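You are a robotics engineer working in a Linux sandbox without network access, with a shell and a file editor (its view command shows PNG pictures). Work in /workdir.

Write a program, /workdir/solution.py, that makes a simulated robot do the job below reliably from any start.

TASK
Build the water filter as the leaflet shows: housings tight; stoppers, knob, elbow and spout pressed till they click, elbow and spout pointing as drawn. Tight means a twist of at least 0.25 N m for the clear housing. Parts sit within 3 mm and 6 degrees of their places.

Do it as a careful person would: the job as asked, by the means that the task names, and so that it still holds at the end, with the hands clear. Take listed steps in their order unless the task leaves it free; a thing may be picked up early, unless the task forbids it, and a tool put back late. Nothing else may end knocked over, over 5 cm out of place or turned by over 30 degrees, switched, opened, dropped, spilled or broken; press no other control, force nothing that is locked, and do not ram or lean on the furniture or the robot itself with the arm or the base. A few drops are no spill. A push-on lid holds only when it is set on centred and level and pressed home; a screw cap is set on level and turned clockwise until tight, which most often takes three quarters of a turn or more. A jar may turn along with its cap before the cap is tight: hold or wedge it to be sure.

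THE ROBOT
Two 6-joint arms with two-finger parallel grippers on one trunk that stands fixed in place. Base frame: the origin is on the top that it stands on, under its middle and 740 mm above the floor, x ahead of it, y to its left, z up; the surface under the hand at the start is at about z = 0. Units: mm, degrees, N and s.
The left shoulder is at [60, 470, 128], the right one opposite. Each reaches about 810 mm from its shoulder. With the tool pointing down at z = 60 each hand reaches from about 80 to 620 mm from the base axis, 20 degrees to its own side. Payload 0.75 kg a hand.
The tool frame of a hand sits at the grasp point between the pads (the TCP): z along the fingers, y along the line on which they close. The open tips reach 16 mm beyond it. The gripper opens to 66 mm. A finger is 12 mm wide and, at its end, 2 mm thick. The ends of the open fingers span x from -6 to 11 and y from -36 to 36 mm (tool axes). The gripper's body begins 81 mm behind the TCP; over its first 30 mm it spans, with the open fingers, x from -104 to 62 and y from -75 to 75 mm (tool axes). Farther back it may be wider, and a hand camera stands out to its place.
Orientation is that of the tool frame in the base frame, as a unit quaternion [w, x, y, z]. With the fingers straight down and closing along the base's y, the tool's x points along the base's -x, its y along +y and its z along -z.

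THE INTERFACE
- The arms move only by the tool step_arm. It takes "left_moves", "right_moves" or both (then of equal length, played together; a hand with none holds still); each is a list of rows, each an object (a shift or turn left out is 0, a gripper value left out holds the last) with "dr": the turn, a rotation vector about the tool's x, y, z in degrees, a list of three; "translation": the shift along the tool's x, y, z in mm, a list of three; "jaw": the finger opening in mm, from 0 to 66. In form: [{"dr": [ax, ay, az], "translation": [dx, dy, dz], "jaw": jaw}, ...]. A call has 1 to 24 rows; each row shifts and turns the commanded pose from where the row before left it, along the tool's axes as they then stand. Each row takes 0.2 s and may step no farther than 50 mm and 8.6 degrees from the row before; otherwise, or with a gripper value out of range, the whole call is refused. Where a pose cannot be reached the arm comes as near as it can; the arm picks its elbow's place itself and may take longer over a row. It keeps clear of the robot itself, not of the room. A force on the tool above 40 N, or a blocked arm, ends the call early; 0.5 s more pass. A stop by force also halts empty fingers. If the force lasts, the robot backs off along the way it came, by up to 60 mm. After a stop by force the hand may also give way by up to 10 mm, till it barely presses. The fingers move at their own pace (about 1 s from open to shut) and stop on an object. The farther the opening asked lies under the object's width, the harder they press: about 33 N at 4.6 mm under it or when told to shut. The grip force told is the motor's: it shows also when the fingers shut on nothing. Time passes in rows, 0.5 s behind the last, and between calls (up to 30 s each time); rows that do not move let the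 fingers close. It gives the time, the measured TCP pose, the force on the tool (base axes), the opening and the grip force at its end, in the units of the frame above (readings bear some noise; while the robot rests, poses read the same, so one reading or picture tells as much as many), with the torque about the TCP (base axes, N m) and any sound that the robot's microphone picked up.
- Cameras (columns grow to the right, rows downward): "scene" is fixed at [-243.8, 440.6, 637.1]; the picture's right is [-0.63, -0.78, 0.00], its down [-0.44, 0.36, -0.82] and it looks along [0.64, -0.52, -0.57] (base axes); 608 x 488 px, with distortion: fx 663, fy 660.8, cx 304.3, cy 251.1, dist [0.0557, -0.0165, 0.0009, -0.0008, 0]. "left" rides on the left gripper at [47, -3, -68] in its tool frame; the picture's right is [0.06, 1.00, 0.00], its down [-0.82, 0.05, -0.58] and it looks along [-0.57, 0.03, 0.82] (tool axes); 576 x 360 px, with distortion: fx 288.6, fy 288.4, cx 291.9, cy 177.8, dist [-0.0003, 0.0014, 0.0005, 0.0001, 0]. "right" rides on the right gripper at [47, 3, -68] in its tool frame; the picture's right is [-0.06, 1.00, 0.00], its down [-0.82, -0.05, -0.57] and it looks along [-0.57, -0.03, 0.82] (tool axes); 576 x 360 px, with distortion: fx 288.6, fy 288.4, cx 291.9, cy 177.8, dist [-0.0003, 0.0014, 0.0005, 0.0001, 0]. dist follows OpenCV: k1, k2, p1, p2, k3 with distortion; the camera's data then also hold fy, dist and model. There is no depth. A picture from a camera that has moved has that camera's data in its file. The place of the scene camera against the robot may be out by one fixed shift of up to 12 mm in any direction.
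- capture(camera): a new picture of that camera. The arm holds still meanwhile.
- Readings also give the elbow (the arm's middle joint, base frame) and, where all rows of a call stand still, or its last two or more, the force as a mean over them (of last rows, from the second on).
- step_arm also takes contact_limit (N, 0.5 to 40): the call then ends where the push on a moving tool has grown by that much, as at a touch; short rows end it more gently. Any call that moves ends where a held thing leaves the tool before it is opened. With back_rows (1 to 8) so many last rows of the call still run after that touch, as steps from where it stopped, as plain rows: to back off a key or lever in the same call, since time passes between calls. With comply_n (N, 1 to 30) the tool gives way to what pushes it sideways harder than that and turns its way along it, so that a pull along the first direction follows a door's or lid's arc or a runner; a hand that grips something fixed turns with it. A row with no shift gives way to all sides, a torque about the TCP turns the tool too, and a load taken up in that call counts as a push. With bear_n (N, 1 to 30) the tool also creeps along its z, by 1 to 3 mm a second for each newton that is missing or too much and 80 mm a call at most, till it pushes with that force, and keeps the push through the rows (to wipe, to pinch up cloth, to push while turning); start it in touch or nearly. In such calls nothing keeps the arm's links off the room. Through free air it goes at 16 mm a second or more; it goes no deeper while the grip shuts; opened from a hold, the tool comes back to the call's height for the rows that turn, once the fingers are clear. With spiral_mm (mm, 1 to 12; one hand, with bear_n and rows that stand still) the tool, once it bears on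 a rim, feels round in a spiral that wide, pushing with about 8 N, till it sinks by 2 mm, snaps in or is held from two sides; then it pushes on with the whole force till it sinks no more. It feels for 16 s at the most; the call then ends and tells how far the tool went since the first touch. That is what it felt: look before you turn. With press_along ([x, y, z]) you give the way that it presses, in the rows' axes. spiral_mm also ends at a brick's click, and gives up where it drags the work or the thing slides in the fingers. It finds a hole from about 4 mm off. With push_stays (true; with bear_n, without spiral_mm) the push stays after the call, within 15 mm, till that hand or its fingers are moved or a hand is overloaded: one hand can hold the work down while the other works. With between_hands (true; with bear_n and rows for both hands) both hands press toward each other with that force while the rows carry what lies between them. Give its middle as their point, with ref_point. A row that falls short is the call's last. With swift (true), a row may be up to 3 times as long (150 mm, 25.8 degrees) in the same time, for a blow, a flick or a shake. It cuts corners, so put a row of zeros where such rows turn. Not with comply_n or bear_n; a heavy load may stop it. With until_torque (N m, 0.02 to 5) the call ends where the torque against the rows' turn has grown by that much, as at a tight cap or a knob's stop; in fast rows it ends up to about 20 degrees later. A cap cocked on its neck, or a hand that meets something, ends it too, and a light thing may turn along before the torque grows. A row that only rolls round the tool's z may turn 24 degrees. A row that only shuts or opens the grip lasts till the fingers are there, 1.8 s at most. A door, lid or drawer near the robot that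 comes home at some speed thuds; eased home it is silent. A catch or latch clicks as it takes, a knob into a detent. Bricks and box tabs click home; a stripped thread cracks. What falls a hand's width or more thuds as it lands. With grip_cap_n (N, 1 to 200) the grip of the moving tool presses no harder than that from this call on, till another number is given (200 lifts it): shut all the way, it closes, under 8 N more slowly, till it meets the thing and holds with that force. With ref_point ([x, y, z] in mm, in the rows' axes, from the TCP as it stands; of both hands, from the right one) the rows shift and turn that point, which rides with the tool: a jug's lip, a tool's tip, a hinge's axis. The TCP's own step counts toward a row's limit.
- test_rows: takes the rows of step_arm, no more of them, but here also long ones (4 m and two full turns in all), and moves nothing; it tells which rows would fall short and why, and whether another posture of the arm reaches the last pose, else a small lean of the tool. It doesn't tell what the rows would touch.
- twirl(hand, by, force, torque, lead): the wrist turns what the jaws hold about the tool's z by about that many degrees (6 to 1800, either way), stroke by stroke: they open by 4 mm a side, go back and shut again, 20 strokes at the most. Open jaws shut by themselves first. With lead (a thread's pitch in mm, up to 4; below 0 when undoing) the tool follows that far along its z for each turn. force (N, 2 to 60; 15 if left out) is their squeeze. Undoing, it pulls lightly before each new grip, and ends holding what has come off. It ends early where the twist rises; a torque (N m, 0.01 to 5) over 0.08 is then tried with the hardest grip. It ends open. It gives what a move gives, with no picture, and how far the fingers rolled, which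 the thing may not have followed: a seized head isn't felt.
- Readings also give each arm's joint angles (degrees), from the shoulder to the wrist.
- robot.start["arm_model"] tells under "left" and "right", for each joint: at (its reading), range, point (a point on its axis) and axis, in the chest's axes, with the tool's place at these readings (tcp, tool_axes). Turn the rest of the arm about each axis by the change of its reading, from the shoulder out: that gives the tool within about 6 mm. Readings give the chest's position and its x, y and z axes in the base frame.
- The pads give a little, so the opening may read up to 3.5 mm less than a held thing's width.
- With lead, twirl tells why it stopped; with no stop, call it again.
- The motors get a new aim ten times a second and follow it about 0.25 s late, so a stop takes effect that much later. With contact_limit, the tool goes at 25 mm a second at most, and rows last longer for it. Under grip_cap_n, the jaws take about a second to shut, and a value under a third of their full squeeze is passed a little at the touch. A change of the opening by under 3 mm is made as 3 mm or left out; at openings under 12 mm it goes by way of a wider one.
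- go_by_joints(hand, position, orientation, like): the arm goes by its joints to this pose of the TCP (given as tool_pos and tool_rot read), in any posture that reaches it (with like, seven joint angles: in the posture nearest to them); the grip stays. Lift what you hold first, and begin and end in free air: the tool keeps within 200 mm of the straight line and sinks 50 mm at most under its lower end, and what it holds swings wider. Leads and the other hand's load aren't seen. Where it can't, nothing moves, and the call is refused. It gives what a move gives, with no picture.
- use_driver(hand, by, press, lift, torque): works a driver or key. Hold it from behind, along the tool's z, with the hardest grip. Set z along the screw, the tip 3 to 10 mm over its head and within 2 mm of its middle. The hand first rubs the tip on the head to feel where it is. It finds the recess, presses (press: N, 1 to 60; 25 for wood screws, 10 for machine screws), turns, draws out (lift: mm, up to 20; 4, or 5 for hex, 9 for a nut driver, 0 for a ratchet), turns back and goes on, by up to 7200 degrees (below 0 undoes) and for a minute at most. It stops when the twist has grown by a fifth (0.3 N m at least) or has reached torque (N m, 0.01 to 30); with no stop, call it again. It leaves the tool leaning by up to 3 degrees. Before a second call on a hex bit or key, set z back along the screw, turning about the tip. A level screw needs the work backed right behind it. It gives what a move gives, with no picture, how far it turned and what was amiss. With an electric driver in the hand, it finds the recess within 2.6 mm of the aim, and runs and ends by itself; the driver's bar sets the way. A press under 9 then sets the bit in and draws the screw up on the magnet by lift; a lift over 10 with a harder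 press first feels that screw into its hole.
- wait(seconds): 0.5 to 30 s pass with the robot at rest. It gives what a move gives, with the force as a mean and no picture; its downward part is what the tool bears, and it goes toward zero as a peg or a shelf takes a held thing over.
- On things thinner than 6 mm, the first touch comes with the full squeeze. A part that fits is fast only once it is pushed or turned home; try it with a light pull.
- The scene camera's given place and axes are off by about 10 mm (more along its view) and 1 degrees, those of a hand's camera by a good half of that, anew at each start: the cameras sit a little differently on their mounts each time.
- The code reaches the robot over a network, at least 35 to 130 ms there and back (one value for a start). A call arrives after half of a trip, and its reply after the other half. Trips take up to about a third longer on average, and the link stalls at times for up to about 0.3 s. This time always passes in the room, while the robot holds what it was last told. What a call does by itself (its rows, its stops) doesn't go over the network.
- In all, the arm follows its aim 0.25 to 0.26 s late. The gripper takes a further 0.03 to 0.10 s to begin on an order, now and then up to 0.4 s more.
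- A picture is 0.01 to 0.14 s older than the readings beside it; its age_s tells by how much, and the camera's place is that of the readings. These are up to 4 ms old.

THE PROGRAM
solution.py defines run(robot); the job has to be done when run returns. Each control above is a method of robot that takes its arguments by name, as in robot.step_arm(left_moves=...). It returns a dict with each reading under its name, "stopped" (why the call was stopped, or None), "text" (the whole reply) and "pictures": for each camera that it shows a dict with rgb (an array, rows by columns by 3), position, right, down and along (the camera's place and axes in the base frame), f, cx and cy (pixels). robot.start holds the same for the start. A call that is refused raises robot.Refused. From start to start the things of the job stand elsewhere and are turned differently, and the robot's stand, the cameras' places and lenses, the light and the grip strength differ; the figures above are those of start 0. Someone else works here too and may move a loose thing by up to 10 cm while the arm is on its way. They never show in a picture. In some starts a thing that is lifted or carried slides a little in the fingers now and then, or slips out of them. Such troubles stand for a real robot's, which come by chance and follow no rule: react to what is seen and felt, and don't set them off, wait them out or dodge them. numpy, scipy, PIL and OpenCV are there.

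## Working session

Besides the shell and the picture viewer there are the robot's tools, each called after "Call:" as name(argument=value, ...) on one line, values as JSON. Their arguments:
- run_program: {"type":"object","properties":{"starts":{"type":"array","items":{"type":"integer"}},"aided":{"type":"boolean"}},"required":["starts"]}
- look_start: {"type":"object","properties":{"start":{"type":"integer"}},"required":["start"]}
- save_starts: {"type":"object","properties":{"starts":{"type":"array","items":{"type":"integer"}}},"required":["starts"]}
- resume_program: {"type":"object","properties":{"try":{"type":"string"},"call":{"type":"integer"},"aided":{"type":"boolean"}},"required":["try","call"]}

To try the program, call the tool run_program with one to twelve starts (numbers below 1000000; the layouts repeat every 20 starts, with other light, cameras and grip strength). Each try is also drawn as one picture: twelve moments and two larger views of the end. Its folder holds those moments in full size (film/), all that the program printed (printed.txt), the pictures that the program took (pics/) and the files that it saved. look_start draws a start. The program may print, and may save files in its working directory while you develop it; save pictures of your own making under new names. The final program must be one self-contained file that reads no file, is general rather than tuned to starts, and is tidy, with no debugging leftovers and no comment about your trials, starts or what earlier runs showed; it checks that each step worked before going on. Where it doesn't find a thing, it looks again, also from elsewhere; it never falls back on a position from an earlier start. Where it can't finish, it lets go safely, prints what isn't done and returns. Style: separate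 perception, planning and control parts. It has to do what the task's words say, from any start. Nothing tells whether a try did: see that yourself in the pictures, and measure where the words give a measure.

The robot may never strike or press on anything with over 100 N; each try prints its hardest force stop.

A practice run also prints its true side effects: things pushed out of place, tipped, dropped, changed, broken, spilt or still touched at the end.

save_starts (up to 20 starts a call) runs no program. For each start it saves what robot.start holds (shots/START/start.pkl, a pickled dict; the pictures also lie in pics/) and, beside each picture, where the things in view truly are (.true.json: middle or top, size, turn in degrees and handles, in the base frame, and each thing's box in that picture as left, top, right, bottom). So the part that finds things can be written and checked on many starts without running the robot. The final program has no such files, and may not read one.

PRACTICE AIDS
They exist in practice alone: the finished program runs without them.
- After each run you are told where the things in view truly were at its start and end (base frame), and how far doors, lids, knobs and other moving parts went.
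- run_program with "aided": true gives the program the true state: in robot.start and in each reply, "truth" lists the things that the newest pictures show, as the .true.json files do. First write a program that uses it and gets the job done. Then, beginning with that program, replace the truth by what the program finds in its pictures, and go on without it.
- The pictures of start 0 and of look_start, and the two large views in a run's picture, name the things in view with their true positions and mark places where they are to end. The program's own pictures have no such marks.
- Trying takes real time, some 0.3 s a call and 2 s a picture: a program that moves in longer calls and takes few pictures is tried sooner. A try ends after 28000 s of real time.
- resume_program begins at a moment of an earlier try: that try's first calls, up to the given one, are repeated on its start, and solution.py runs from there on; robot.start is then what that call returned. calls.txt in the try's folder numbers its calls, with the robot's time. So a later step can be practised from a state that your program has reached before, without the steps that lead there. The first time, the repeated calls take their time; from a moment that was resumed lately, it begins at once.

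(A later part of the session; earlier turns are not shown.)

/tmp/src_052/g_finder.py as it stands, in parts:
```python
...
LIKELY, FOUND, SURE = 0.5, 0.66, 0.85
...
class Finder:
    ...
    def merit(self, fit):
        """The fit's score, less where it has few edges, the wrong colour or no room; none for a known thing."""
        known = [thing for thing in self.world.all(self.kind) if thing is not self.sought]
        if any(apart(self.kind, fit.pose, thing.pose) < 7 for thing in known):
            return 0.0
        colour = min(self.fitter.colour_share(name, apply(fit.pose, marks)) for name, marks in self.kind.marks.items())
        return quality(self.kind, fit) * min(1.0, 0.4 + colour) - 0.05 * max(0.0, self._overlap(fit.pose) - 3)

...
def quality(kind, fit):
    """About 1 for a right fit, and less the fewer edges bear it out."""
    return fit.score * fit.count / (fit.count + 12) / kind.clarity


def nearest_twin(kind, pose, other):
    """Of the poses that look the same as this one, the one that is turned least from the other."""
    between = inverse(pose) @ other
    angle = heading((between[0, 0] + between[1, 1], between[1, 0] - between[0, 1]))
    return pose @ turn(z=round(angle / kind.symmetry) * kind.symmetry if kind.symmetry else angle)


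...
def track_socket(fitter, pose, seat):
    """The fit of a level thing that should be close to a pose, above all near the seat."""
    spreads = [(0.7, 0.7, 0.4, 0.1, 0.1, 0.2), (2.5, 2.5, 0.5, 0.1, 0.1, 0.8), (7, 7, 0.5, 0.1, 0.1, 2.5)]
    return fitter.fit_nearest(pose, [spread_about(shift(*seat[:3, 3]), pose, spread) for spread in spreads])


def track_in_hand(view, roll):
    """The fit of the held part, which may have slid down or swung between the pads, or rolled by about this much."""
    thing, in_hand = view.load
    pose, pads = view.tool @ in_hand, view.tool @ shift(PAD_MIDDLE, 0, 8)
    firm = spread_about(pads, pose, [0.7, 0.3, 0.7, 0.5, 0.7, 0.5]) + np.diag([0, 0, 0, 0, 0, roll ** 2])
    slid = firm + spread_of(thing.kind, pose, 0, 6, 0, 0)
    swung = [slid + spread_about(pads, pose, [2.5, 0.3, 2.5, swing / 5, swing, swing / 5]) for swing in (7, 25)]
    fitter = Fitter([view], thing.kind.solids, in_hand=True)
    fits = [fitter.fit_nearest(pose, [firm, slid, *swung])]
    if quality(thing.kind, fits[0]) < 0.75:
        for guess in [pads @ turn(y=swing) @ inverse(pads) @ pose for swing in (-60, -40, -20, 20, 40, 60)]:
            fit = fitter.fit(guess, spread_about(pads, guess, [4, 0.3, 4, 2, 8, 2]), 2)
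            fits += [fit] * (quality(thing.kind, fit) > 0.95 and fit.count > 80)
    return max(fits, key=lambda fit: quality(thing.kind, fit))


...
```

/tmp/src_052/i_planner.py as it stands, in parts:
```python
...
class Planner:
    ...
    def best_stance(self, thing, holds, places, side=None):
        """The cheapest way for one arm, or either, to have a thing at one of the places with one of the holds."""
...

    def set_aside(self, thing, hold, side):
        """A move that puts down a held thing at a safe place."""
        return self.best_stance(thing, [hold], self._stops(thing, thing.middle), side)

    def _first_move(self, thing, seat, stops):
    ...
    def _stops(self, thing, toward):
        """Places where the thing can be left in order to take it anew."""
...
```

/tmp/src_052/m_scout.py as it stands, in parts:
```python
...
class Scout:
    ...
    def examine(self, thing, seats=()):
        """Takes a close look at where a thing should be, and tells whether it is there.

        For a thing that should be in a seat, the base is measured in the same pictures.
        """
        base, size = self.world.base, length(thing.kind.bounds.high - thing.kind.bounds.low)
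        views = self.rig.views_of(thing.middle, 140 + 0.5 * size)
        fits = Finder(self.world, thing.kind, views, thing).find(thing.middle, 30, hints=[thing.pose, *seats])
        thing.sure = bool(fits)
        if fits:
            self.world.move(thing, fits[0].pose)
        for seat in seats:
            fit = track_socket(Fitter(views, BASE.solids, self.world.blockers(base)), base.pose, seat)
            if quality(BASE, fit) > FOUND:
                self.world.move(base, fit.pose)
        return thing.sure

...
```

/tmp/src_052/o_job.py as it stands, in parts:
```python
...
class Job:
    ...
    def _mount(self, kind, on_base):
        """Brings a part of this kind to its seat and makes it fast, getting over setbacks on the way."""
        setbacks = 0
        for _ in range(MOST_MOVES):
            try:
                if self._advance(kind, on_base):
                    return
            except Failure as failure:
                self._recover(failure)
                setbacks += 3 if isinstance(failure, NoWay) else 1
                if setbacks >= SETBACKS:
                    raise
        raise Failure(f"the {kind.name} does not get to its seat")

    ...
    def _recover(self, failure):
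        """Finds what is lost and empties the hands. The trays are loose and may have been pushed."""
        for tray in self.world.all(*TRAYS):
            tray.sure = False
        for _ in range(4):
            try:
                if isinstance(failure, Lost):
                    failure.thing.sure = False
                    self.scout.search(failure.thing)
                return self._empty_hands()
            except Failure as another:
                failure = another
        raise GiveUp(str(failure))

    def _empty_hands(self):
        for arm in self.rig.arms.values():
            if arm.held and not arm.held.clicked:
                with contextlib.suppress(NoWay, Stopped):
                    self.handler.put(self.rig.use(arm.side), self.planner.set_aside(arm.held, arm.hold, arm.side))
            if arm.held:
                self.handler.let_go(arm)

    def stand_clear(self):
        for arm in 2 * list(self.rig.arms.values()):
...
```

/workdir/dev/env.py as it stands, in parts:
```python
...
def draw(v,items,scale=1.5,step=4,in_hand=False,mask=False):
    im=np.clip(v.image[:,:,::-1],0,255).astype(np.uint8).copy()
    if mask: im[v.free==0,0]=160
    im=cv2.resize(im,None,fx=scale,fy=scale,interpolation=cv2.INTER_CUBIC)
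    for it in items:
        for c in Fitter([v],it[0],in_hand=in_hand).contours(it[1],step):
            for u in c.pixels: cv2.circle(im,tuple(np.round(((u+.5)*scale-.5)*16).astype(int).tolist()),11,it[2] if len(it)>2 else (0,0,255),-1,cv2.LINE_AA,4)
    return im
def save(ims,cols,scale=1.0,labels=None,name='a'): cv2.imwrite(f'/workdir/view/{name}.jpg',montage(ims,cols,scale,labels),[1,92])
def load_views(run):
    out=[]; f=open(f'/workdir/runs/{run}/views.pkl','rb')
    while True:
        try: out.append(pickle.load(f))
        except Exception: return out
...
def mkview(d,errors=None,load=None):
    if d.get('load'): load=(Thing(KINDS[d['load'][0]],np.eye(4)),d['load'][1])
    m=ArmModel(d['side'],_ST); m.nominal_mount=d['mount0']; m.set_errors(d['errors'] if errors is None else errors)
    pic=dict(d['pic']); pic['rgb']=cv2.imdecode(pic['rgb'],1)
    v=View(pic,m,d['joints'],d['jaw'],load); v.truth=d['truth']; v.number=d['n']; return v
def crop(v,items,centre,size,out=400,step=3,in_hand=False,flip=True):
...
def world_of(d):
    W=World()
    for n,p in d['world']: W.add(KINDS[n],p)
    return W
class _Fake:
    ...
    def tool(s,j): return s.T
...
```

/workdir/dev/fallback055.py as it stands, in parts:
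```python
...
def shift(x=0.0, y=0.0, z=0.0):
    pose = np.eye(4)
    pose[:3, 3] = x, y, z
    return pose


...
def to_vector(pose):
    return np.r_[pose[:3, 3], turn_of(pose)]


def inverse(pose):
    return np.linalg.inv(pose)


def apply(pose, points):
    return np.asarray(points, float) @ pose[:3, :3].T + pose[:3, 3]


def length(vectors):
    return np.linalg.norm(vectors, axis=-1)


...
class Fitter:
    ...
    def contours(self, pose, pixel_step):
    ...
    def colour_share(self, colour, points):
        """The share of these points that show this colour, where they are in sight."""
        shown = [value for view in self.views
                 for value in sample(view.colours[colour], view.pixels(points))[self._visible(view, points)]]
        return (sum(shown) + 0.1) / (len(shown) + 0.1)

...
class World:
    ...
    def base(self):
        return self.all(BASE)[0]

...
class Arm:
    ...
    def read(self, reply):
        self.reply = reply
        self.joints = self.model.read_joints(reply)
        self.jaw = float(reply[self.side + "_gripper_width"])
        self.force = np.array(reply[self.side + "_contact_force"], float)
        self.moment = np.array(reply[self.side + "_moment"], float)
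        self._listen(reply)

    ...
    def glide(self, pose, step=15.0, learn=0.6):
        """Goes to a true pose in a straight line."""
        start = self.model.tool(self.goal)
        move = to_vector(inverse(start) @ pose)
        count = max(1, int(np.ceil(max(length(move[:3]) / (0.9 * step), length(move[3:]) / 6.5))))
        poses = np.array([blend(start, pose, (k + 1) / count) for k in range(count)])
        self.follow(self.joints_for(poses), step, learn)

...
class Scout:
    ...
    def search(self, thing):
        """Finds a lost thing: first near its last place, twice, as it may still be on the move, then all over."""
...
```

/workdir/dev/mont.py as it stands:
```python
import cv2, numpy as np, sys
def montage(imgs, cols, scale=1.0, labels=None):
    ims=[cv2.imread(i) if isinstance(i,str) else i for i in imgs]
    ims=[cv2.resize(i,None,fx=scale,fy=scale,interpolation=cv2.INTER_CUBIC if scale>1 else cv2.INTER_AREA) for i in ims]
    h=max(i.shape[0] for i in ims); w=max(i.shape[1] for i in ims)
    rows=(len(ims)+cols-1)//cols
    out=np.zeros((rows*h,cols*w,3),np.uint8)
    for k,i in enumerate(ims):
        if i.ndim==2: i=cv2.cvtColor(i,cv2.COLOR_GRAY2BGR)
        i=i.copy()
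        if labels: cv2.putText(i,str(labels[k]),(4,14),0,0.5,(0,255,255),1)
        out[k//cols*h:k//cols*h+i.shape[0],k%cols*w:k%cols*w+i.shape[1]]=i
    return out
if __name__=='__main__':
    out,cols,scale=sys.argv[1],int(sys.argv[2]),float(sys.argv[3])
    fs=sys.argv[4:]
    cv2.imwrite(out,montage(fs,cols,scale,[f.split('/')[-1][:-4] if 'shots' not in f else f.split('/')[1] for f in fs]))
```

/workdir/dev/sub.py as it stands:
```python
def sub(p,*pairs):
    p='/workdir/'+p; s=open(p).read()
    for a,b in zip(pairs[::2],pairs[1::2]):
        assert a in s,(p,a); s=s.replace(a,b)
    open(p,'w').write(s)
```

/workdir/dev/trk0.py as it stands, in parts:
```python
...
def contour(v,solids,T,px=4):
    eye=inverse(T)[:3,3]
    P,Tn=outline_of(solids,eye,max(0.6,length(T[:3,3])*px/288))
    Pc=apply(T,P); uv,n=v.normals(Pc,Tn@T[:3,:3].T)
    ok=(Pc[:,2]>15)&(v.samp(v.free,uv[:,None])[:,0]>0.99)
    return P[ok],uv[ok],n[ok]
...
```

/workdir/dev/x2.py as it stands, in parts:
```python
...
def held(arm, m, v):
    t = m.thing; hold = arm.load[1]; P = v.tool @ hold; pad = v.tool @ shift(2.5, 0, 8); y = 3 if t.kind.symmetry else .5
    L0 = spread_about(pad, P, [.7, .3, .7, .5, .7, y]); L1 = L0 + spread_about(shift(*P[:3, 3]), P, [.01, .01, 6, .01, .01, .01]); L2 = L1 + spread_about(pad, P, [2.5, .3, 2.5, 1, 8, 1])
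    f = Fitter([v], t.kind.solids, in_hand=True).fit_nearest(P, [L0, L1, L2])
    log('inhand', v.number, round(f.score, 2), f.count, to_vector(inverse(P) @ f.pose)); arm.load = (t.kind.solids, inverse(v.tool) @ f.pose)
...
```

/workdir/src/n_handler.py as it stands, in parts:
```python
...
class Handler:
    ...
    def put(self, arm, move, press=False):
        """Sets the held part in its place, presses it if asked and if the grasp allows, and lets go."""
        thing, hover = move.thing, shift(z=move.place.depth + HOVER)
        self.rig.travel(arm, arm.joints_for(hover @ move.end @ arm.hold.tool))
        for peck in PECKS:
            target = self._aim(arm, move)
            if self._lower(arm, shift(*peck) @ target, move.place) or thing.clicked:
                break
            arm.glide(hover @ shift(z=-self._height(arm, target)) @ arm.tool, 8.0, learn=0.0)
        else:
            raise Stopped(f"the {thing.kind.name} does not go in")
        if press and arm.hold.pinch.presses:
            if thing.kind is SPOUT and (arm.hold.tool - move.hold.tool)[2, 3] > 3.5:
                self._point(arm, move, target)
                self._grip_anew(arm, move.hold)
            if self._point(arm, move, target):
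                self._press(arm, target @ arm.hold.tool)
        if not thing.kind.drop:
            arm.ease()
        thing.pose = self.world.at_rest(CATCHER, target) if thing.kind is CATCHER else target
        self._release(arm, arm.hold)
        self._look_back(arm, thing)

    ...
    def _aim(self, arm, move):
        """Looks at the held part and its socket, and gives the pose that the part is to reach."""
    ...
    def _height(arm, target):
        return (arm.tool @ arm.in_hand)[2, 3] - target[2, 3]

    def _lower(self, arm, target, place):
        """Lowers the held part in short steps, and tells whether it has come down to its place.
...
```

```bash
cd /workdir && cat > /tmp/v1.py <<'EOF'
exec(open('/workdir/dev/env.py').read())
V=load_views('057_start268')
ims=[]
for n in (117,118,119,120,121,122):
    d=V[n]; v=mkview(d); W=world_of(d)
    it=[(BASE.solids,W.base.pose,(0,255,0))]
    if v.load: it.append((SPOUT.solids,v.tool@v.load[1],(0,0,255)))
    ims.append(draw(v,it,scale=1.3,step=6,in_hand=True))
save(ims,2)
EOF
python3 /tmp/v1.py
```

```text
(no output)
```

View /workdir/view/a.jpg

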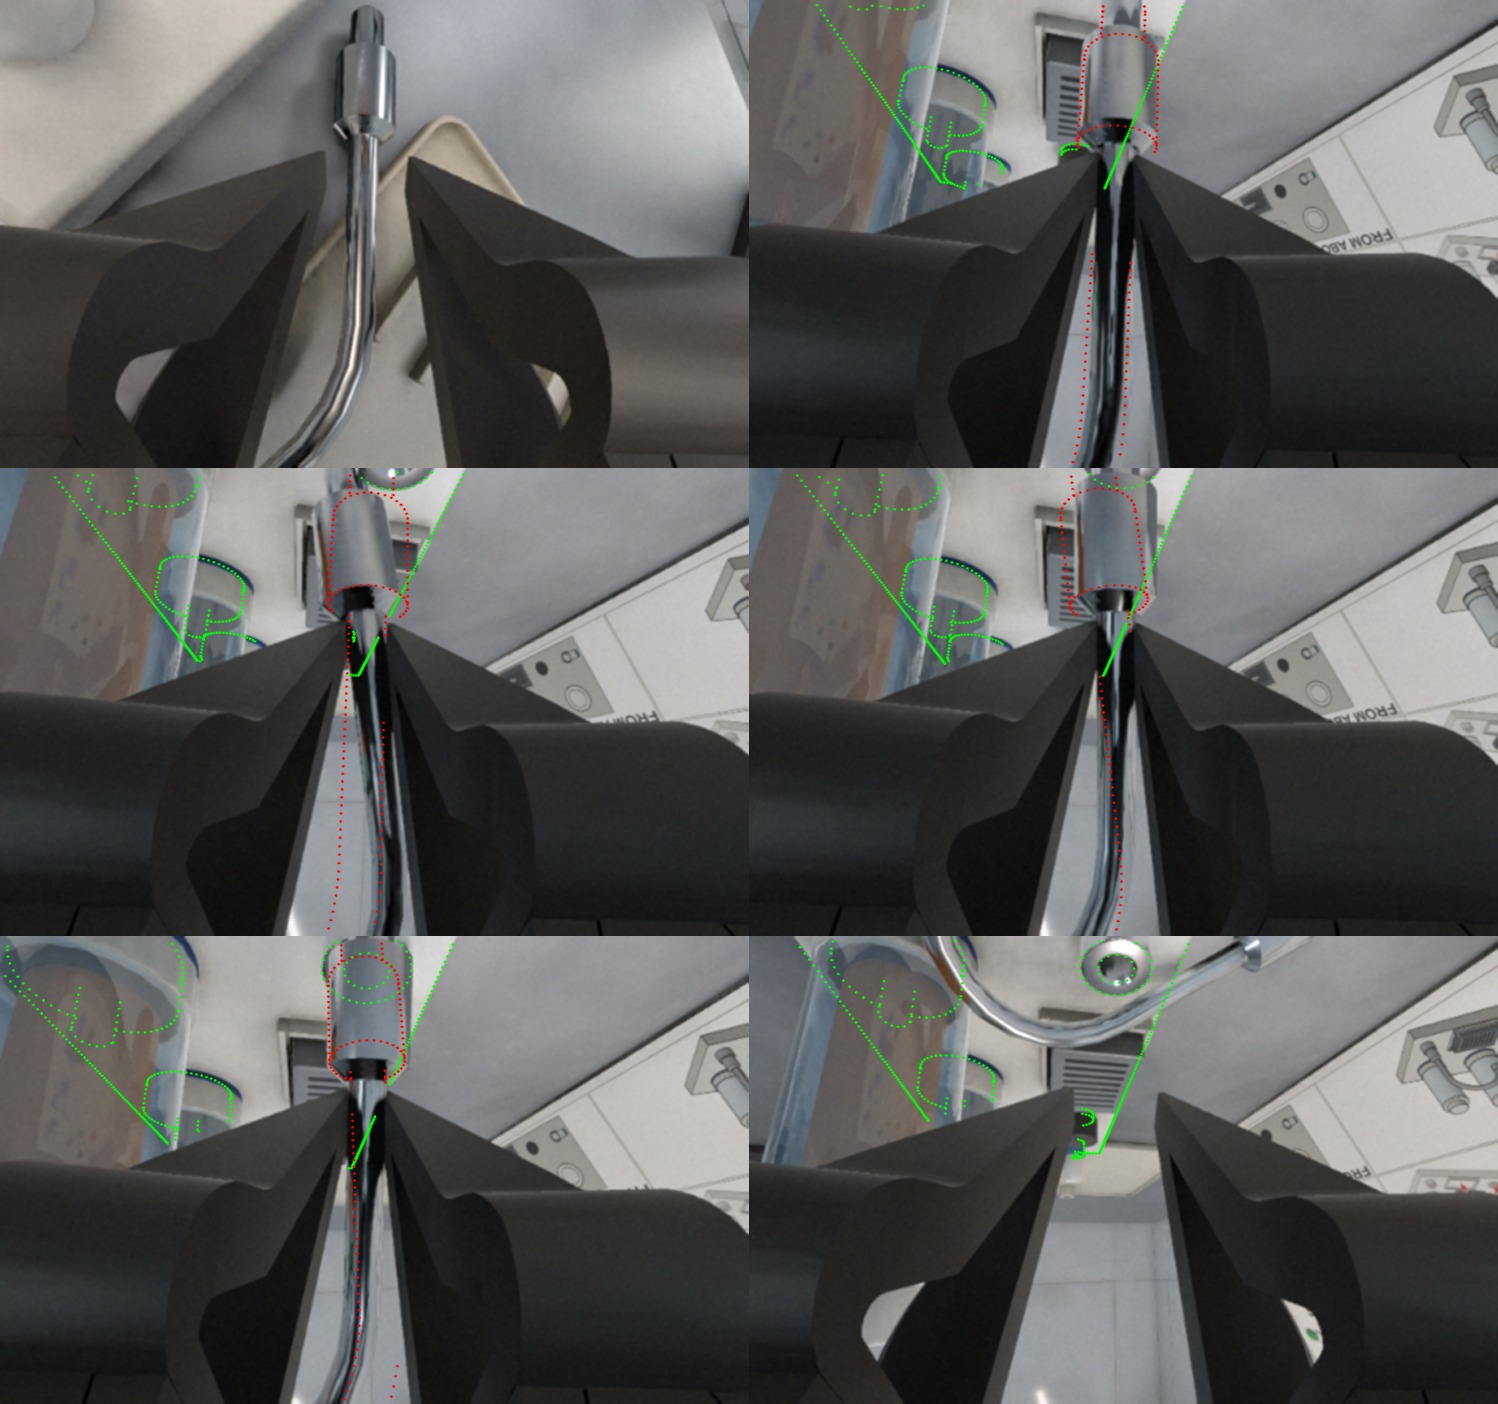

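```bash
cd /workdir && python3 - <<'EOF'
import glob,re
import numpy as np
rows=[]
for f in sorted(glob.glob('runs/0[45]*/log.txt')):
    if f<'runs/044': continue
    last=''
    for l in open(f):
        if 'MOVE' in l: last=l.split()[2]
        m=re.search(r'\[(\d+)\]\s+inhand v(\d+) q([\d.]+) n(\d+)',l)
        if m: rows.append((f.split('/')[1],int(m[1]),last,int(m[2]),float(m[3]),int(m[4])))
for k in set(r[2] for r in rows):
    a=np.array([r[4] for r in rows if r[2]==k]); print(k,len(a),np.percentile(a,[0,2,5,25,50]).round(2))
for r in rows:
    if r[2] in('spout','elbow') and r[4]<0.9: print(*r)
EOF
awk -F'[][]' '$2>=600' runs/057_start270/log.txt | cut -c1-190 | grep -v "bear" | head -75
```

```text
ring 130 [0.79 0.83 0.84 0.92 0.96]
housing 123 [0.71 0.78 0.82 0.92 0.98]
orange 44 [0.84 0.86 0.86 0.94 0.97]
drip 67 [0.98 1.02 1.03 1.13 1.26]
spout 113 [0.7  0.89 0.91 1.04 1.1 ]
knob 44 [0.84 0.86 0.86 0.91 0.92]
elbow 141 [0.32 0.42 0.67 0.92 1.04]
white 42 [0.82 0.87 0.93 0.99 1.1 ]
black 46 [0.85 0.92 0.94 0.99 1.02]
stopper 141 [0.73 0.8  0.85 0.92 0.97]
044_start133 791 spout 84 0.89 258
044_start135 665 elbow 72 0.77 209
044_start135 678 elbow 73 0.79 212
044_start135 680 elbow 74 0.84 209
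044_start140 798 elbow 94 0.77 186
044_start140 826 elbow 97 0.89 128
044_start150 844 elbow 95 0.8 157
047_start177 807 spout 86 0.89 291
047_start178 728 elbow 81 0.84 140
047_start179 816 elbow 103 0.85 227
047_start180 753 elbow 89 0.73 183
047_start189 694 elbow 74 0.82 213
050_start199 778 elbow 94 0.81 280
050_start213 669 elbow 69 0.85 286
050_start215 677 elbow 75 0.89 143
050_start239 679 elbow 79 0.85 229
050_start239 706 elbow 82 0.83 248
052_start241 652 elbow 72 0.53 214
052_start241 665 elbow 73 0.67 231
052_start241 736 elbow 91 0.83 154
052_start243 779 elbow 82 0.85 203
052_start247 724 elbow 82 0.75 200
052_start247 736 elbow 83 0.76 200
052_start247 738 elbow 84 0.69 202
052_start257 723 elbow 86 0.86 200
057_start260 711 elbow 76 0.84 225
057_start260 757 elbow 83 0.82 215
057_start268 953 spout 120 0.81 267
057_start268 967 spout 121 0.7 275
057_start270 779 elbow 82 0.53 149
057_start270 789 elbow 83 0.43 183
057_start270 791 elbow 84 0.59 151
057_start270 800 elbow 85 0.32 160
057_start270 802 elbow 86 0.4 184
057_start270 814 elbow 87 0.33 157
057_start270 864 elbow 101 0.73 222
057_start270 875 elbow 102 0.68 238
057_start274 745 elbow 89 0.83 151
[603]   lower ok [-1.  -0.2  0.4] f [-3.9  5.3  8.6]
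[607]   track v64 q1.32 n277 [-0.8 -0.8  0.3] [-0.4 -0.3 -0. ]
[607]   put drip catcher [338.9   8.9  42.4] y-30 t0 sure TRUE [342.   8.  42.] y-30.0 t0
[607] MOVE knob [ 367.3 -385.8   12.7] y180 t0 right w29.5 lean-20 cost14.1 -> [180. 100.   0.] d0.0,0.0 1036s
[614]   track v65 q1.04 n90 [-0.8  2.   0.8] [-0.   0.1  0. ]
[625]   grip jaw 28.6 33.2 off [-0.8 -0.   0.8] TRUE [ 368. -384.   13.] y166.0 t0
[631]   inhand v66 q1.07 n120 [ 0.3  0.5 -0.1] [ 0.1  0.1 -0. ]
[641]   lower ok [-0.3 -0.3  0.6] f [ 2.8 13.2 11.9]
[645]   track v67 q1.03 n78 [-1.1 -0.1  0.8] [-0. -0.  0.]
[645]   put knob [178.9  99.9   9.6] y60 t0 sure TRUE [182. 101.   9.] y-133.0 t0
[645] MOVE knob [178.9  99.9   9.6] y60 t0 left w29.5 lean-20 cost7.1 -> [410.2 -32.4  37.6] d0.0,12.0 1097s
[653]   track v68 q1.03 n78 [-0.3  1.5  1.2] [ 0.1 -0.   0. ]
[659]   grip jaw 28.6 32.7 off [ 0.   0.1 -0.6] TRUE [182. 100.   9.] y-132.0 t0
[664]   inhand v69 q1.00 n88 [-0.1  0.2 -0.6] [-0. -0. -0.]
[664]   socket 0.78 n94 [-0.3 -0.5 -0.1] [-0.  0.  0.]
[677]   lower ok [-0.6 -0.3  1.9] f [ 1.2 -1.5  8.8]
[683] << heard: snap
[687]   track v70 q1.06 n85 [-1.1  1.1  1.3] [-0. -0.  0.]
[687]   put knob [408.9 -31.8  47.6] y-75 t0 sure TRUE [412. -32.  46.] y3.0 t0
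[695]   find v73 r30 elbow ['1.10  [ 431.7 -278.8   11.7] y5 t88']
[695] EXAMINE True elbow [ 431.7 -278.8   11.7] y5 t88 TRUE [ 434. -280.   12.] y6.0 t90
[695] MOVE elbow [ 431.7 -278.8   11.7] y5 t88 right w36 lean20 cost43.4 -> [416.   53.1   9. ] d0.0,0.0 1175s
[699]   track v74 q1.00 n184 [-0.3  0.5  2. ] [3.5 1.3 0.6]
[705]   grip jaw 35.9 33.1 off [-1.2  0.   0.9] TRUE [ 434. -278.   12.] y5.0 t90
[710]   inhand v75 q0.92 n201 [ 0.4 -0.3 -0.3] [-0.9  0.7 -0.4]
[717]   lower ok [-0.3 -0.9  1.4] f [-4.6 -7.1  8.5]
[721]   track v76 q0.77 n176 [ 0.8  0.8 -0.3] [-0.6 -0.   1. ]
[721]   put elbow [405.5  70.6   8.5] y-119 t90 sure TRUE [407.  70.   8.] y-119.0 t90
[721] MOVE elbow [405.5  70.6   8.5] y-119 t90 left w35 lean-60 cost34.3 -> [262.4  51.6  37. ] d0.0,16.0 1229s
[726]   track v77 q0.93 n183 [ 0.3 -0.2  0.3] [-0.2  0.4  0.5]
[735]   grip jaw 33.7 33.2 off [-0.6  0.3  0.5] TRUE [407.  68.   8.] y-119.0 t90
[740]   inhand v78 q1.24 n174 [-0.5  0.2  0.5] [-0.1 -1.3  2.6]
[740]   socket 0.70 n85 [-0.7  1.  -0.1] [-0. -0. -0.]
[753]   lower ok [-0.8 -0.8  3.1] f [-1.3 -4.5  8.4]
[757]   track v79 q1.02 n168 [ 0.5 -1.   0.9] [ 0.5 -0.2 -0.8]
[757]   put elbow [258.9  43.   55.7] y69 t1 sure TRUE [262.  44.  58.] y70.0 t0
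[757] MOVE elbow [258.9  43.   55.7] y69 t1 left w18 lean35 cost12.6 -> [466.4 -64.7  32.5] d16.0,12.0 1291s
[762]   track v80 q0.85 n150 [-1.6 -0.1  0.8] [-0. -0.  1.]
[771]   grip jaw 16.5 32.4 off [ 0.3 -0.1  0.9] TRUE [261.  44.  58.] y70.0 t0
[775]   inhand v81 q0.99 n154 [ 19.1 -19.9  25.8] [-53.3 -55.1  -2.6]
[775]   socket 0.80 n218 [-0.5  0.7 -0.1] [-0.   0.   0.2]
[775] FAILURE NoWay('the left arm cannot reach the pose') ['_bring', 'put', '_aim', 'joints_for']
[779]   inhand v82 q0.53 n149 [-3.8 -1.9 -3.4] [-1.1  1.5  1.4]
[779]   socket 0.85 n119 [0.2 0.1 0.2] [-0.   0.  -0.1]
[789]   inhand v83 q0.43 n183 [-11.6  -2.8   2.8] [-2.   5.9 -3.4]
[789]   lower BLOCKED [ 0.3 -1.4  8.7] f [-3.9  3.1  9. ]
[791]   inhand v84 q0.59 n151 [-9.  -2.4 -0.2] [-1.6  4.4 -2.4]
[791]   socket 0.76 n94 [ 1.   0.8 -0. ] [ 0.  -0.   0.1]
[800]   inhand v85 q0.32 n160 [-1.4 -0.6  0.1] [-0.2  0.4  0. ]
[800]   lower BLOCKED [ 0.1 -0.6  9.1] f [ 0.3 -0.3 11.3]
[802]   inhand v86 q0.40 n184 [-6.9 -2.  -3.2] [-1.2  3.3 -1.3]
[814]   inhand v87 q0.33 n157 [-1.4 -0.6  0.1] [-0.2  0.4  0.3]
[814]   lower BLOCKED [ 0.3 -0.4 13.8] f [-0.4  1.  13.4]
[825]   find v90 r30 elbow []
[825] EXAMINE False elbow [269.6  57.9  63.8] y-149 t0 TRUE [192.  87.  18.] y-148.0 t167
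[825] FAILURE Lost('the elbow is not where it was') []
[825] SEARCH elbow [269.6  57.9  63.8] y-149 t0 TRUE [192.  87.  18.] y-148.0 t167
[831]   find v93 r200.0 elbow ['0.56  [187.7  86.4   7.1] y-149 t12']
[838]   find v96 r30 elbow ['0.71  [191.6  78.8   7. ] y-148 t64']
[838] EXAMINE True elbow [191.6  78.8   7. ] y-148 t64 TRUE [192.  87.  18.] y-148.0 t167
[846]   find v99 r30 right tray ['0.97  [ 396.5 -349.5    6.6] y180 t0']
[846] EXAMINE True right tray [ 396.5 -349.5    6.5] y180 t0 
[846] MOVE elbow [191.6  78.8   7. ] y-148 t64 left w35 lean-40 cost31.9 -> [261.8  53.4  37. ] d0.0,16.0 1424s
[850]   track v100 q0.89 n171 [-1.8 -0.4  0.2] [ 0.1 -0.3 -2.8]
[860]   grip jaw 33.8 33.0 off [-0.6  0.1  0.8] TRUE [190.  85.  18.] y-149.0 t167
[864]   inhand v101 q0.73 n222 [ 8.2 -8.2 -6. ] [-9.9 -5.2 -2.9]
[864]   socket 0.71 n150 [-1.3 -0.9  0.1] [-0.   0.  -0.1]
[875]   inhand v102 q0.68 n238 [ 0.1 -0.   0. ] [-0.   0.1  0.3]
[875]   lower ok [-0.7 -1.3  1.3] f [ 0.  -1.7  3.7]
[879]   track v103 q0.27 n170 [0.4 0.4 0. ] [ 0.   0.  -0.1]
[879]   put elbow [257.5  43.9  55.1] y70 t0 UNSURE TRUE [149. 100.  18.] y-55.0 t167
[889]   find v106 r30 elbow []
[889] EXAMINE False elbow [257.5  43.9  55.1] y70 t0 TRUE [149. 100.  18.] y-55.0 t167
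[889] FAILURE Lost('the elbow is not where it was') []
[889] SEARCH elbow [257.5  43.9  55.1] y70 t0 TRUE [149. 100.  18.] y-55.0 t167
```

```bash
cd /workdir && cat > /tmp/v1.py <<'EOF'
exec(open('/workdir/dev/env.py').read())
V=load_views('057_start270')
ims=[]
for n in (80,81,82,83,84,85,86,87,94,95,96,100):
    d=V[n]; v=mkview(d); W=world_of(d)
    if v.load:
        P=v.tool@v.load[1]; it=[(ELBOW.solids,P,(0,0,255))]; c=apply(v.tool,(0,0,8))
    else:
        it=[]; c=np.array([190,86,18.]) if n>90 else np.array([258.9,43,55.7])
    ims.append(crop(v,it,c,80,400,in_hand=True))
save(ims,4,labels=[str(n) for n in (80,81,82,83,84,85,86,87,94,95,96,100)])
EOF
python3 /tmp/v1.py
```

```text
(no output)
```

View /workdir/view/a.jpg

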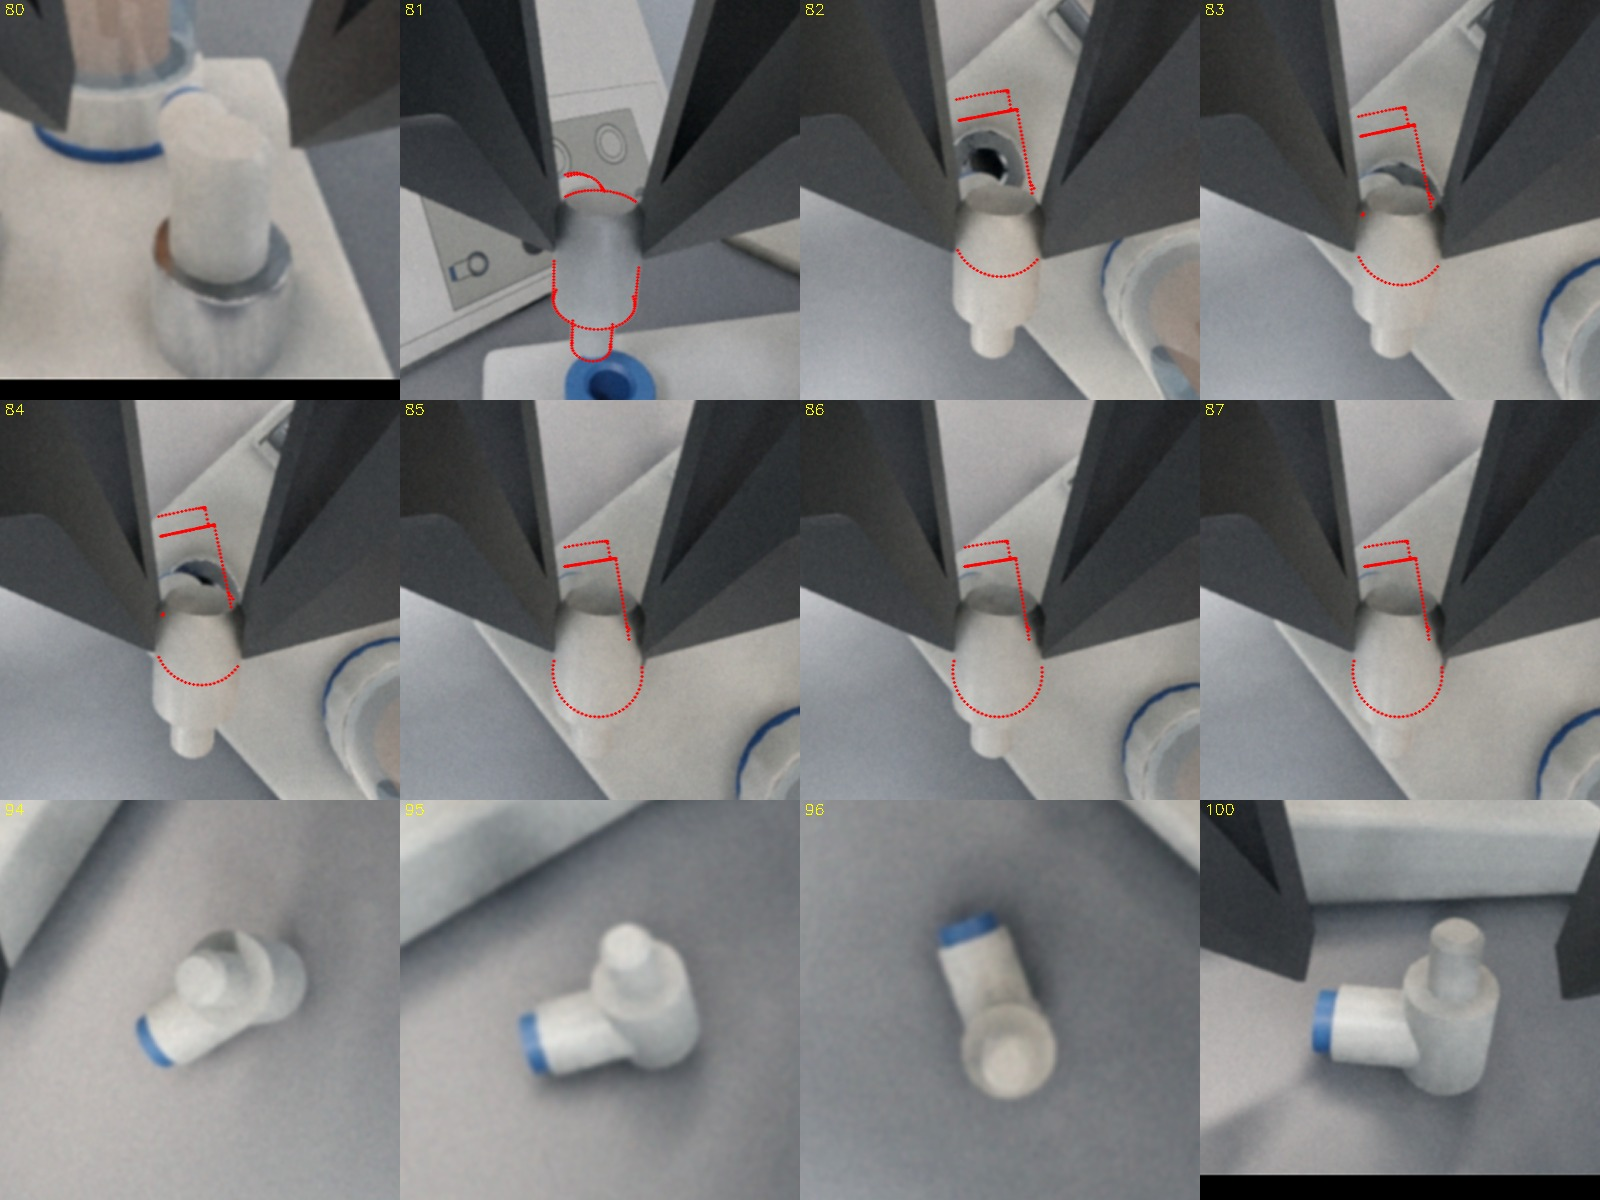

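```bash
cd /workdir && python3 - <<'EOF'
import glob,re,os
import numpy as np
for f in sorted(glob.glob('runs/0[345]*/log.txt')):
    if f<'runs/040': continue
    last=''
    for l in open(f):
        if 'MOVE' in l: last=l.split()[2]+' '+re.search(r'w\S+ lean\S+',l)[0]
        m=re.search(r'\[(\d+)\]\s+inhand v(\d+) q([\d.]+) n(\d+) \[([^\]]*)\] \[([^\]]*)\]',l)
        if m:
            r=np.array([float(x) for x in m[6].split()])
            if np.linalg.norm(r[:2])>10: print(f.split('/')[1],os.path.exists(f[:-7]+'views.pkl'),last,l.strip())
EOF
sed -n 1,95p src/e_vision.py
```

```text
040_start94 True stopper w23.5 lean-30 [308]   inhand v45 q1.05 n110 [0.2 3.2 1.4] [12.7 -0.7  0.1]
043_start88 True spout w9 lean40 [387]   inhand v73 q1.12 n293 [12.2  2.6 -0.9] [ -0.8 -11.3   0.5]
043_start88 True spout w9 lean40 [389]   inhand v74 q0.82 n386 [ 1.  19.4 -8.4] [20.6 -1.9 -0.4]
043_start88 True spout w9 lean-60 [775]   inhand v150 q1.23 n178 [  5.5 -22.5   2.9] [-20.1  -5.4   0.6]
047_start179 True stopper w23.5 lean-30 [272]   inhand v42 q0.98 n117 [-1.9  1.9  2.7] [8.1 9.1 0. ]
050_start213 True elbow w15 lean0 [669]   inhand v69 q0.85 n286 [-1.8 -0.3  7.1] [-9.6 -8.3 -1.6]
057_start270 True elbow w18 lean35 [775]   inhand v81 q0.99 n154 [ 19.1 -19.9  25.8] [-53.3 -55.1  -2.6]
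057_start270 True elbow w35 lean-40 [864]   inhand v101 q0.73 n222 [ 8.2 -8.2 -6. ] [-9.9 -5.2 -2.9]


# =============================================================================
# Perception, part one: pictures, and fitting a known shape to their edges.
# =============================================================================

# Lines of one finger in the tool frame; y counts outward from the pad.
FINGER_EDGES = [((8.47, 2.18, 15.0), (13.6, 13.2, -10.2)), ((6.5, -0.05, 15.8), (-0.8, -0.1, 15.6)),
                ((-2.1, 0.05, 14.0), (-21.7, 5.57, -40.0))]
FINGER_HULLS = [[(8.3, 1.8, 15.8), (7.5, 0, 15.8), (-1.6, 0, 15.6), (-36, 9.6, -79), (-36, 60, -79), (22.5, 32.3, -54)],
                [(27, 10, -45), (27, 30, -45), (27, 42, -54), (-20, 42, -70), (-20, 12, -70)]]


class View:
    """One picture of a hand camera, with the arm's readings and what the hand held."""

    def __init__(self, picture, model, joints, jaw, load=None):
        self.model, self.joints, self.jaw, self.load = model, joints, jaw, load
        self.focal = np.array([picture["f"], picture.get("fy", picture["f"])])
        self.middle = np.array([picture["cx"], picture["cy"]])
        self.distortion = np.array(picture.get("dist", np.zeros(5)), float)
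        self.image = cv2.GaussianBlur(np.asarray(picture["rgb"], np.float32), (0, 0), 0.7)
        self.image *= balancing_gains(self.image[::4, ::4].reshape(-1, 3))
        self.slope_x = cv2.Scharr(self.image, -1, 1, 0) / 32
        self.slope_y = cv2.Scharr(self.image, -1, 0, 1) / 32
        self.refresh()

    def refresh(self):
        """Takes over the arm's present calibration."""
        self.tool = self.model.tool(self.joints)
        self.pose = self.tool @ self.model.mount
        self.inside = np.pad(np.ones(np.subtract(self.image.shape[:2], 6), np.float32), 3)
        self.past_fingers = self.inside * (cv2.dilate(self._finger_mask(), np.ones((9, 9))) == 0)
        self.free = self.past_fingers * (cv2.dilate(self._load_mask(), np.ones((9, 9))) == 0)
        self._fields = {}

    def _finger_mask(self):
        mask = np.zeros(self.image.shape[:2], np.uint8)
        for hull in FINGER_HULLS:
            for side in (-1, 1):
                corners = self.project(apply(inverse(self.model.mount), finger_points(hull, self.jaw, side)))
                cv2.fillConvexPoly(mask, cv2.convexHull(corners.astype(np.int32)), 1)
        return mask

    def _load_mask(self):
        rows, columns = self.image.shape[:2]
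        if self.load is None:
            return np.zeros((rows, columns), np.uint8)
        thing, in_tool = self.load
        camera = inverse(in_tool) @ self.model.mount
        grid = np.stack(np.meshgrid(np.arange(1.5, columns, 4), np.arange(1.5, rows, 4)), -1)
        far = apply(camera, 500 * self.rays(grid.reshape(-1, 2)))
        mask = hidden_by(thing.kind.solids, camera[:3, 3], far, 0.5).reshape(grid.shape[:2]).astype(np.uint8)
        return cv2.resize(mask, (columns, rows), interpolation=cv2.INTER_NEAREST)

    def project(self, points):
        """Pixels of points that are given in the camera's frame."""
        flat = points[..., :2] / np.maximum(points[..., 2:], 1.0)
        x, y = flat[..., 0], flat[..., 1]
        square = np.minimum(x * x + y * y, 2.0)
        k1, k2, p1, p2 = self.distortion[:4]
        gain = 1 + k1 * square + k2 * square ** 2 + 2 * (p1 * y + p2 * x)
        return np.stack([x * gain + p2 * square, y * gain + p1 * square], -1) * self.focal + self.middle

    def pixels(self, points):
        return self.project(apply(inverse(self.pose), points))

    def rays(self, pixels):
        return unit(np.column_stack([(pixels - self.middle) / self.focal, np.ones(len(pixels))]))

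    def colours(self):
        """For each name of a colour, where the picture shows it."""
        light = self.image.mean(2)
        red, green, blue = np.moveaxis(self.image, 2, 0) / (light + 10)
        plain = (np.abs(red - blue) < 0.3) & (green - np.maximum(red, blue) < 0.1)
        masks = {"green": green - np.maximum(red, blue) > 0.1, "blue": blue - red > 0.27, "orange": red - blue > 0.4,
                 "black": plain & (light < 95), "grey": light < 125, "white": plain & (light > 100), "any": light >= 0}
        masks = {name: mask.astype(np.float32) for name, mask in masks.items()}
        return {**masks, "blue": cv2.dilate(masks["blue"], np.ones((7, 7)))}

    def edge_field(self, blur, whole):
        """Edge directions as doubled-angle vectors of capped strength, smeared by blur pixels."""
        if (blur, whole) not in self._fields:
            x, y = self.slope_x, self.slope_y
            field = np.dstack([(x * x - y * y).sum(2), 2 * (x * y).sum(2)])
            size = length(field) + 1e-6
            weight = np.clip((np.sqrt(size) - 2.5) / 9, 0, 1) * (self.inside if whole else self.free)
            field *= (weight / size)[..., None]
            self._fields[blur, whole] = cv2.GaussianBlur(field, (0, 0), blur) * max(1.0, blur / 1.6)
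        return self._fields[blur, whole]

    def find_edges(self, pixels, normals, reach, whole):
        """For each pixel the offset along its normal to the likeliest edge, and that edge's weight."""
        offsets = np.arange(-reach - 1, reach + 1.01, 0.5)
```

```bash
cd /workdir && cat > /tmp/e2.py <<'EOF'
exec(open('/workdir/dev/sub.py').read())
sub('src/g_finder.py', '''        colour = min(self.fitter.colour_share(name, apply(fit.pose, marks)) for name, marks in self.kind.marks.items())
        return quality''', '''        colour = colour_match(self.fitter, self.kind, fit.pose)
        return quality''',
'''def nearest_twin(kind''', '''def colour_match(fitter, kind, pose):
    """How well the pictures show each of the thing's colours where it should be, from 0 to 1."""
    return min(fitter.colour_share(name, apply(pose, marks)) for name, marks in kind.marks.items())


def nearest_twin(kind''',
'''            fits += [fit] * (quality(thing.kind, fit) > 0.95 and fit.count > 80)
''', '''            if quality(thing.kind, fit) > 0.95 and fit.count > 80 and colour_match(fitter, thing.kind, fit.pose) > 0.5:
                fits.append(fit)
''',
'''    """The fit of a level thing that should be close to a pose, above all near the seat."""
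    spreads = [(0.7, 0.7, 0.4, 0.1, 0.1, 0.2), (2.5, 2.5, 0.5, 0.1, 0.1, 0.8), (7, 7, 0.5, 0.1, 0.1, 2.5)]
''', '''    """The fit of a level thing that should be close to a pose, above all near the seat. Few edges don't turn it."""
    yaw = 2.5 if sum(len(contour.pixels) for contour in fitter.contours(pose, 3.0)) > 75 else 0.25
    spreads = [(0.7, 0.7, 0.4, 0.1, 0.1, 0.08 * yaw), (2.5, 2.5, 0.5, 0.1, 0.1, 0.3 * yaw), (7, 7, 0.5, 0.1, 0.1, yaw)]
''')
sub('src/m_scout.py', '''            if quality(BASE, fit) > FOUND:
                self.world.move(base, fit.pose)
''', '''            base.sure = quality(BASE, fit) > FOUND
            if base.sure:
                self.world.move(base, fit.pose)
''')
sub('src/o_job.py', '''        """Brings a part of this kind to its seat and makes it fast, getting over setbacks on the way."""
        setbacks = 0
''', '''        """Brings a part of this kind to its seat and makes it fast, getting over setbacks on the way.

        For a part that has to point the way of the base, the whole base is measured anew.
        """
        self.world.base.sure &= kind.symmetry != 360
        setbacks = 0
''',
'''        """Finds what is lost and empties the hands. The trays are loose and may have been pushed."""
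        for tray in self.world.all(*TRAYS):
            tray.sure = False
''', '''        """Finds what is lost and empties the hands. Base and trays are loose and may have been pushed."""
        for thing in self.world.all(BASE, *TRAYS):
            thing.sure = False
''',
'''        for arm in self.rig.arms.values():
            if arm.held and not arm.held.clicked:
                with contextlib.suppress(NoWay, Stopped):
                    self.handler.put(self.rig.use(arm.side), self.planner.set_aside(arm.held, arm.hold, arm.side))
            if arm.held:
''', '''        for arm in self.rig.arms.values():
            for _ in range(2):
                if arm.held and not arm.held.clicked:
                    with contextlib.suppress(NoWay, Stopped):
                        move = self.planner.set_aside(arm.held, arm.hold, arm.side, arm.tool @ arm.in_hand)
                        self.handler.put(self.rig.use(arm.side), move)
            if arm.held:
''')
sub('src/i_planner.py', '''    def set_aside(self, thing, hold, side):
        """A move that puts down a held thing at a safe place."""
        return self.best_stance(thing, [hold], self._stops(thing, thing.middle), side)
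''', '''    def set_aside(self, thing, hold, side, pose):
        """A move that puts down a held thing at a safe place, if possible not where it has just failed."""
        stops = self._stops(thing, thing.middle)
        for stop in stops:
            stop.cost += 20.0 * (length((stop.pose - pose)[:2, 3]) < 15)
        return self.best_stance(thing, [hold], stops, side)
''')
sub('src/n_handler.py', '''            target = self._aim(arm, move)
            if self._lower(arm, shift(*peck) @ target, move.place) or thing.clicked:
                break
            arm.glide(hover @ shift(z=-self._height(arm, target)) @ arm.tool, 8.0, learn=0.0)
''', '''            target, unstrained = self._aim(arm, move), arm.hold.tool
            if self._lower(arm, shift(*peck) @ target, move.place) or thing.clicked:
                break
            arm.glide(hover @ shift(z=-self._height(arm, target)) @ arm.tool, 8.0, learn=0.0)
            arm.hold.tool = unstrained
''')
EOF
python3 /tmp/e2.py; cat > /tmp/t1.py <<'EOF'
exec(open('/workdir/dev/env.py').read())
V=load_views('057_start270')
v=mkview(V[81]); f=track_in_hand(v,3.0); print(quality(ELBOW,f),f.count,to_vector(inverse(v.tool@v.load[1])@f.pose))
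for n in (82,83,84,85,86,87):
    w=mkview(dict(V[n],load=V[81]['load'])); f=track_in_hand(w,3.0); print(n,quality(ELBOW,f),f.count,to_vector(inverse(w.tool@w.load[1])@f.pose))
for n in (91,94,100,104,107):
    print(n,V[n]['tag'],[t for t in V[n]['truth'] if 'elbow' in t['name']])
EOF
python3 /tmp/t1.py
```

```text
0.6917867731664376 161 [-0.83 -0.04  0.56 -0.11  0.16 -0.18]
82 0.6984872029607926 161 [ 0.06  0.12  0.23  0.04 -0.46 -1.23]
83 0.5998037517411693 160 [ 0.47  0.13  0.01  0.1  -0.42 -1.09]
84 0.6932008424594048 160 [ 0.33  0.12  0.04  0.09 -0.38 -1.63]
85 0.5838329630576266 156 [-0.14  0.19  0.67  0.11  0.06  1.78]
86 0.568897936572078 152 [0.17 0.17 0.75 0.18 0.11 2.46]
87 0.599523247305183 159 [-0.34  0.21  0.42  0.15  0.05  1.73]
91 look_at [{'name': 'inlet elbow', 'centre': [192.0, 87.0, 18.0], 'size': [35.0, 18.0, 37.0], 'yaw': -148.0, 'tilt': 167, 'foot_top_z': [-4.0, 40.0]}]
94 look_at [{'name': 'inlet elbow', 'centre': [192.0, 87.0, 18.0], 'size': [35.0, 18.0, 37.0], 'yaw': -148.0, 'tilt': 167, 'foot_top_z': [-4.0, 40.0]}]
100 _grip [{'name': 'inlet elbow', 'centre': [192.0, 87.0, 18.0], 'size': [35.0, 18.0, 37.0], 'yaw': -148.0, 'tilt': 167, 'foot_top_z': [-4.0, 40.0]}]
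104 look_at [{'name': 'inlet elbow', 'centre': [149.0, 100.0, 18.0], 'size': [35.0, 18.0, 37.0], 'yaw': -55.0, 'tilt': 167, 'foot_top_z': [-4.0, 40.0]}]
107 look_at [{'name': 'inlet elbow', 'centre': [149.0, 100.0, 18.0], 'size': [35.0, 18.0, 37.0], 'yaw': -55.0, 'tilt': 167, 'foot_top_z': [-4.0, 40.0]}]
```

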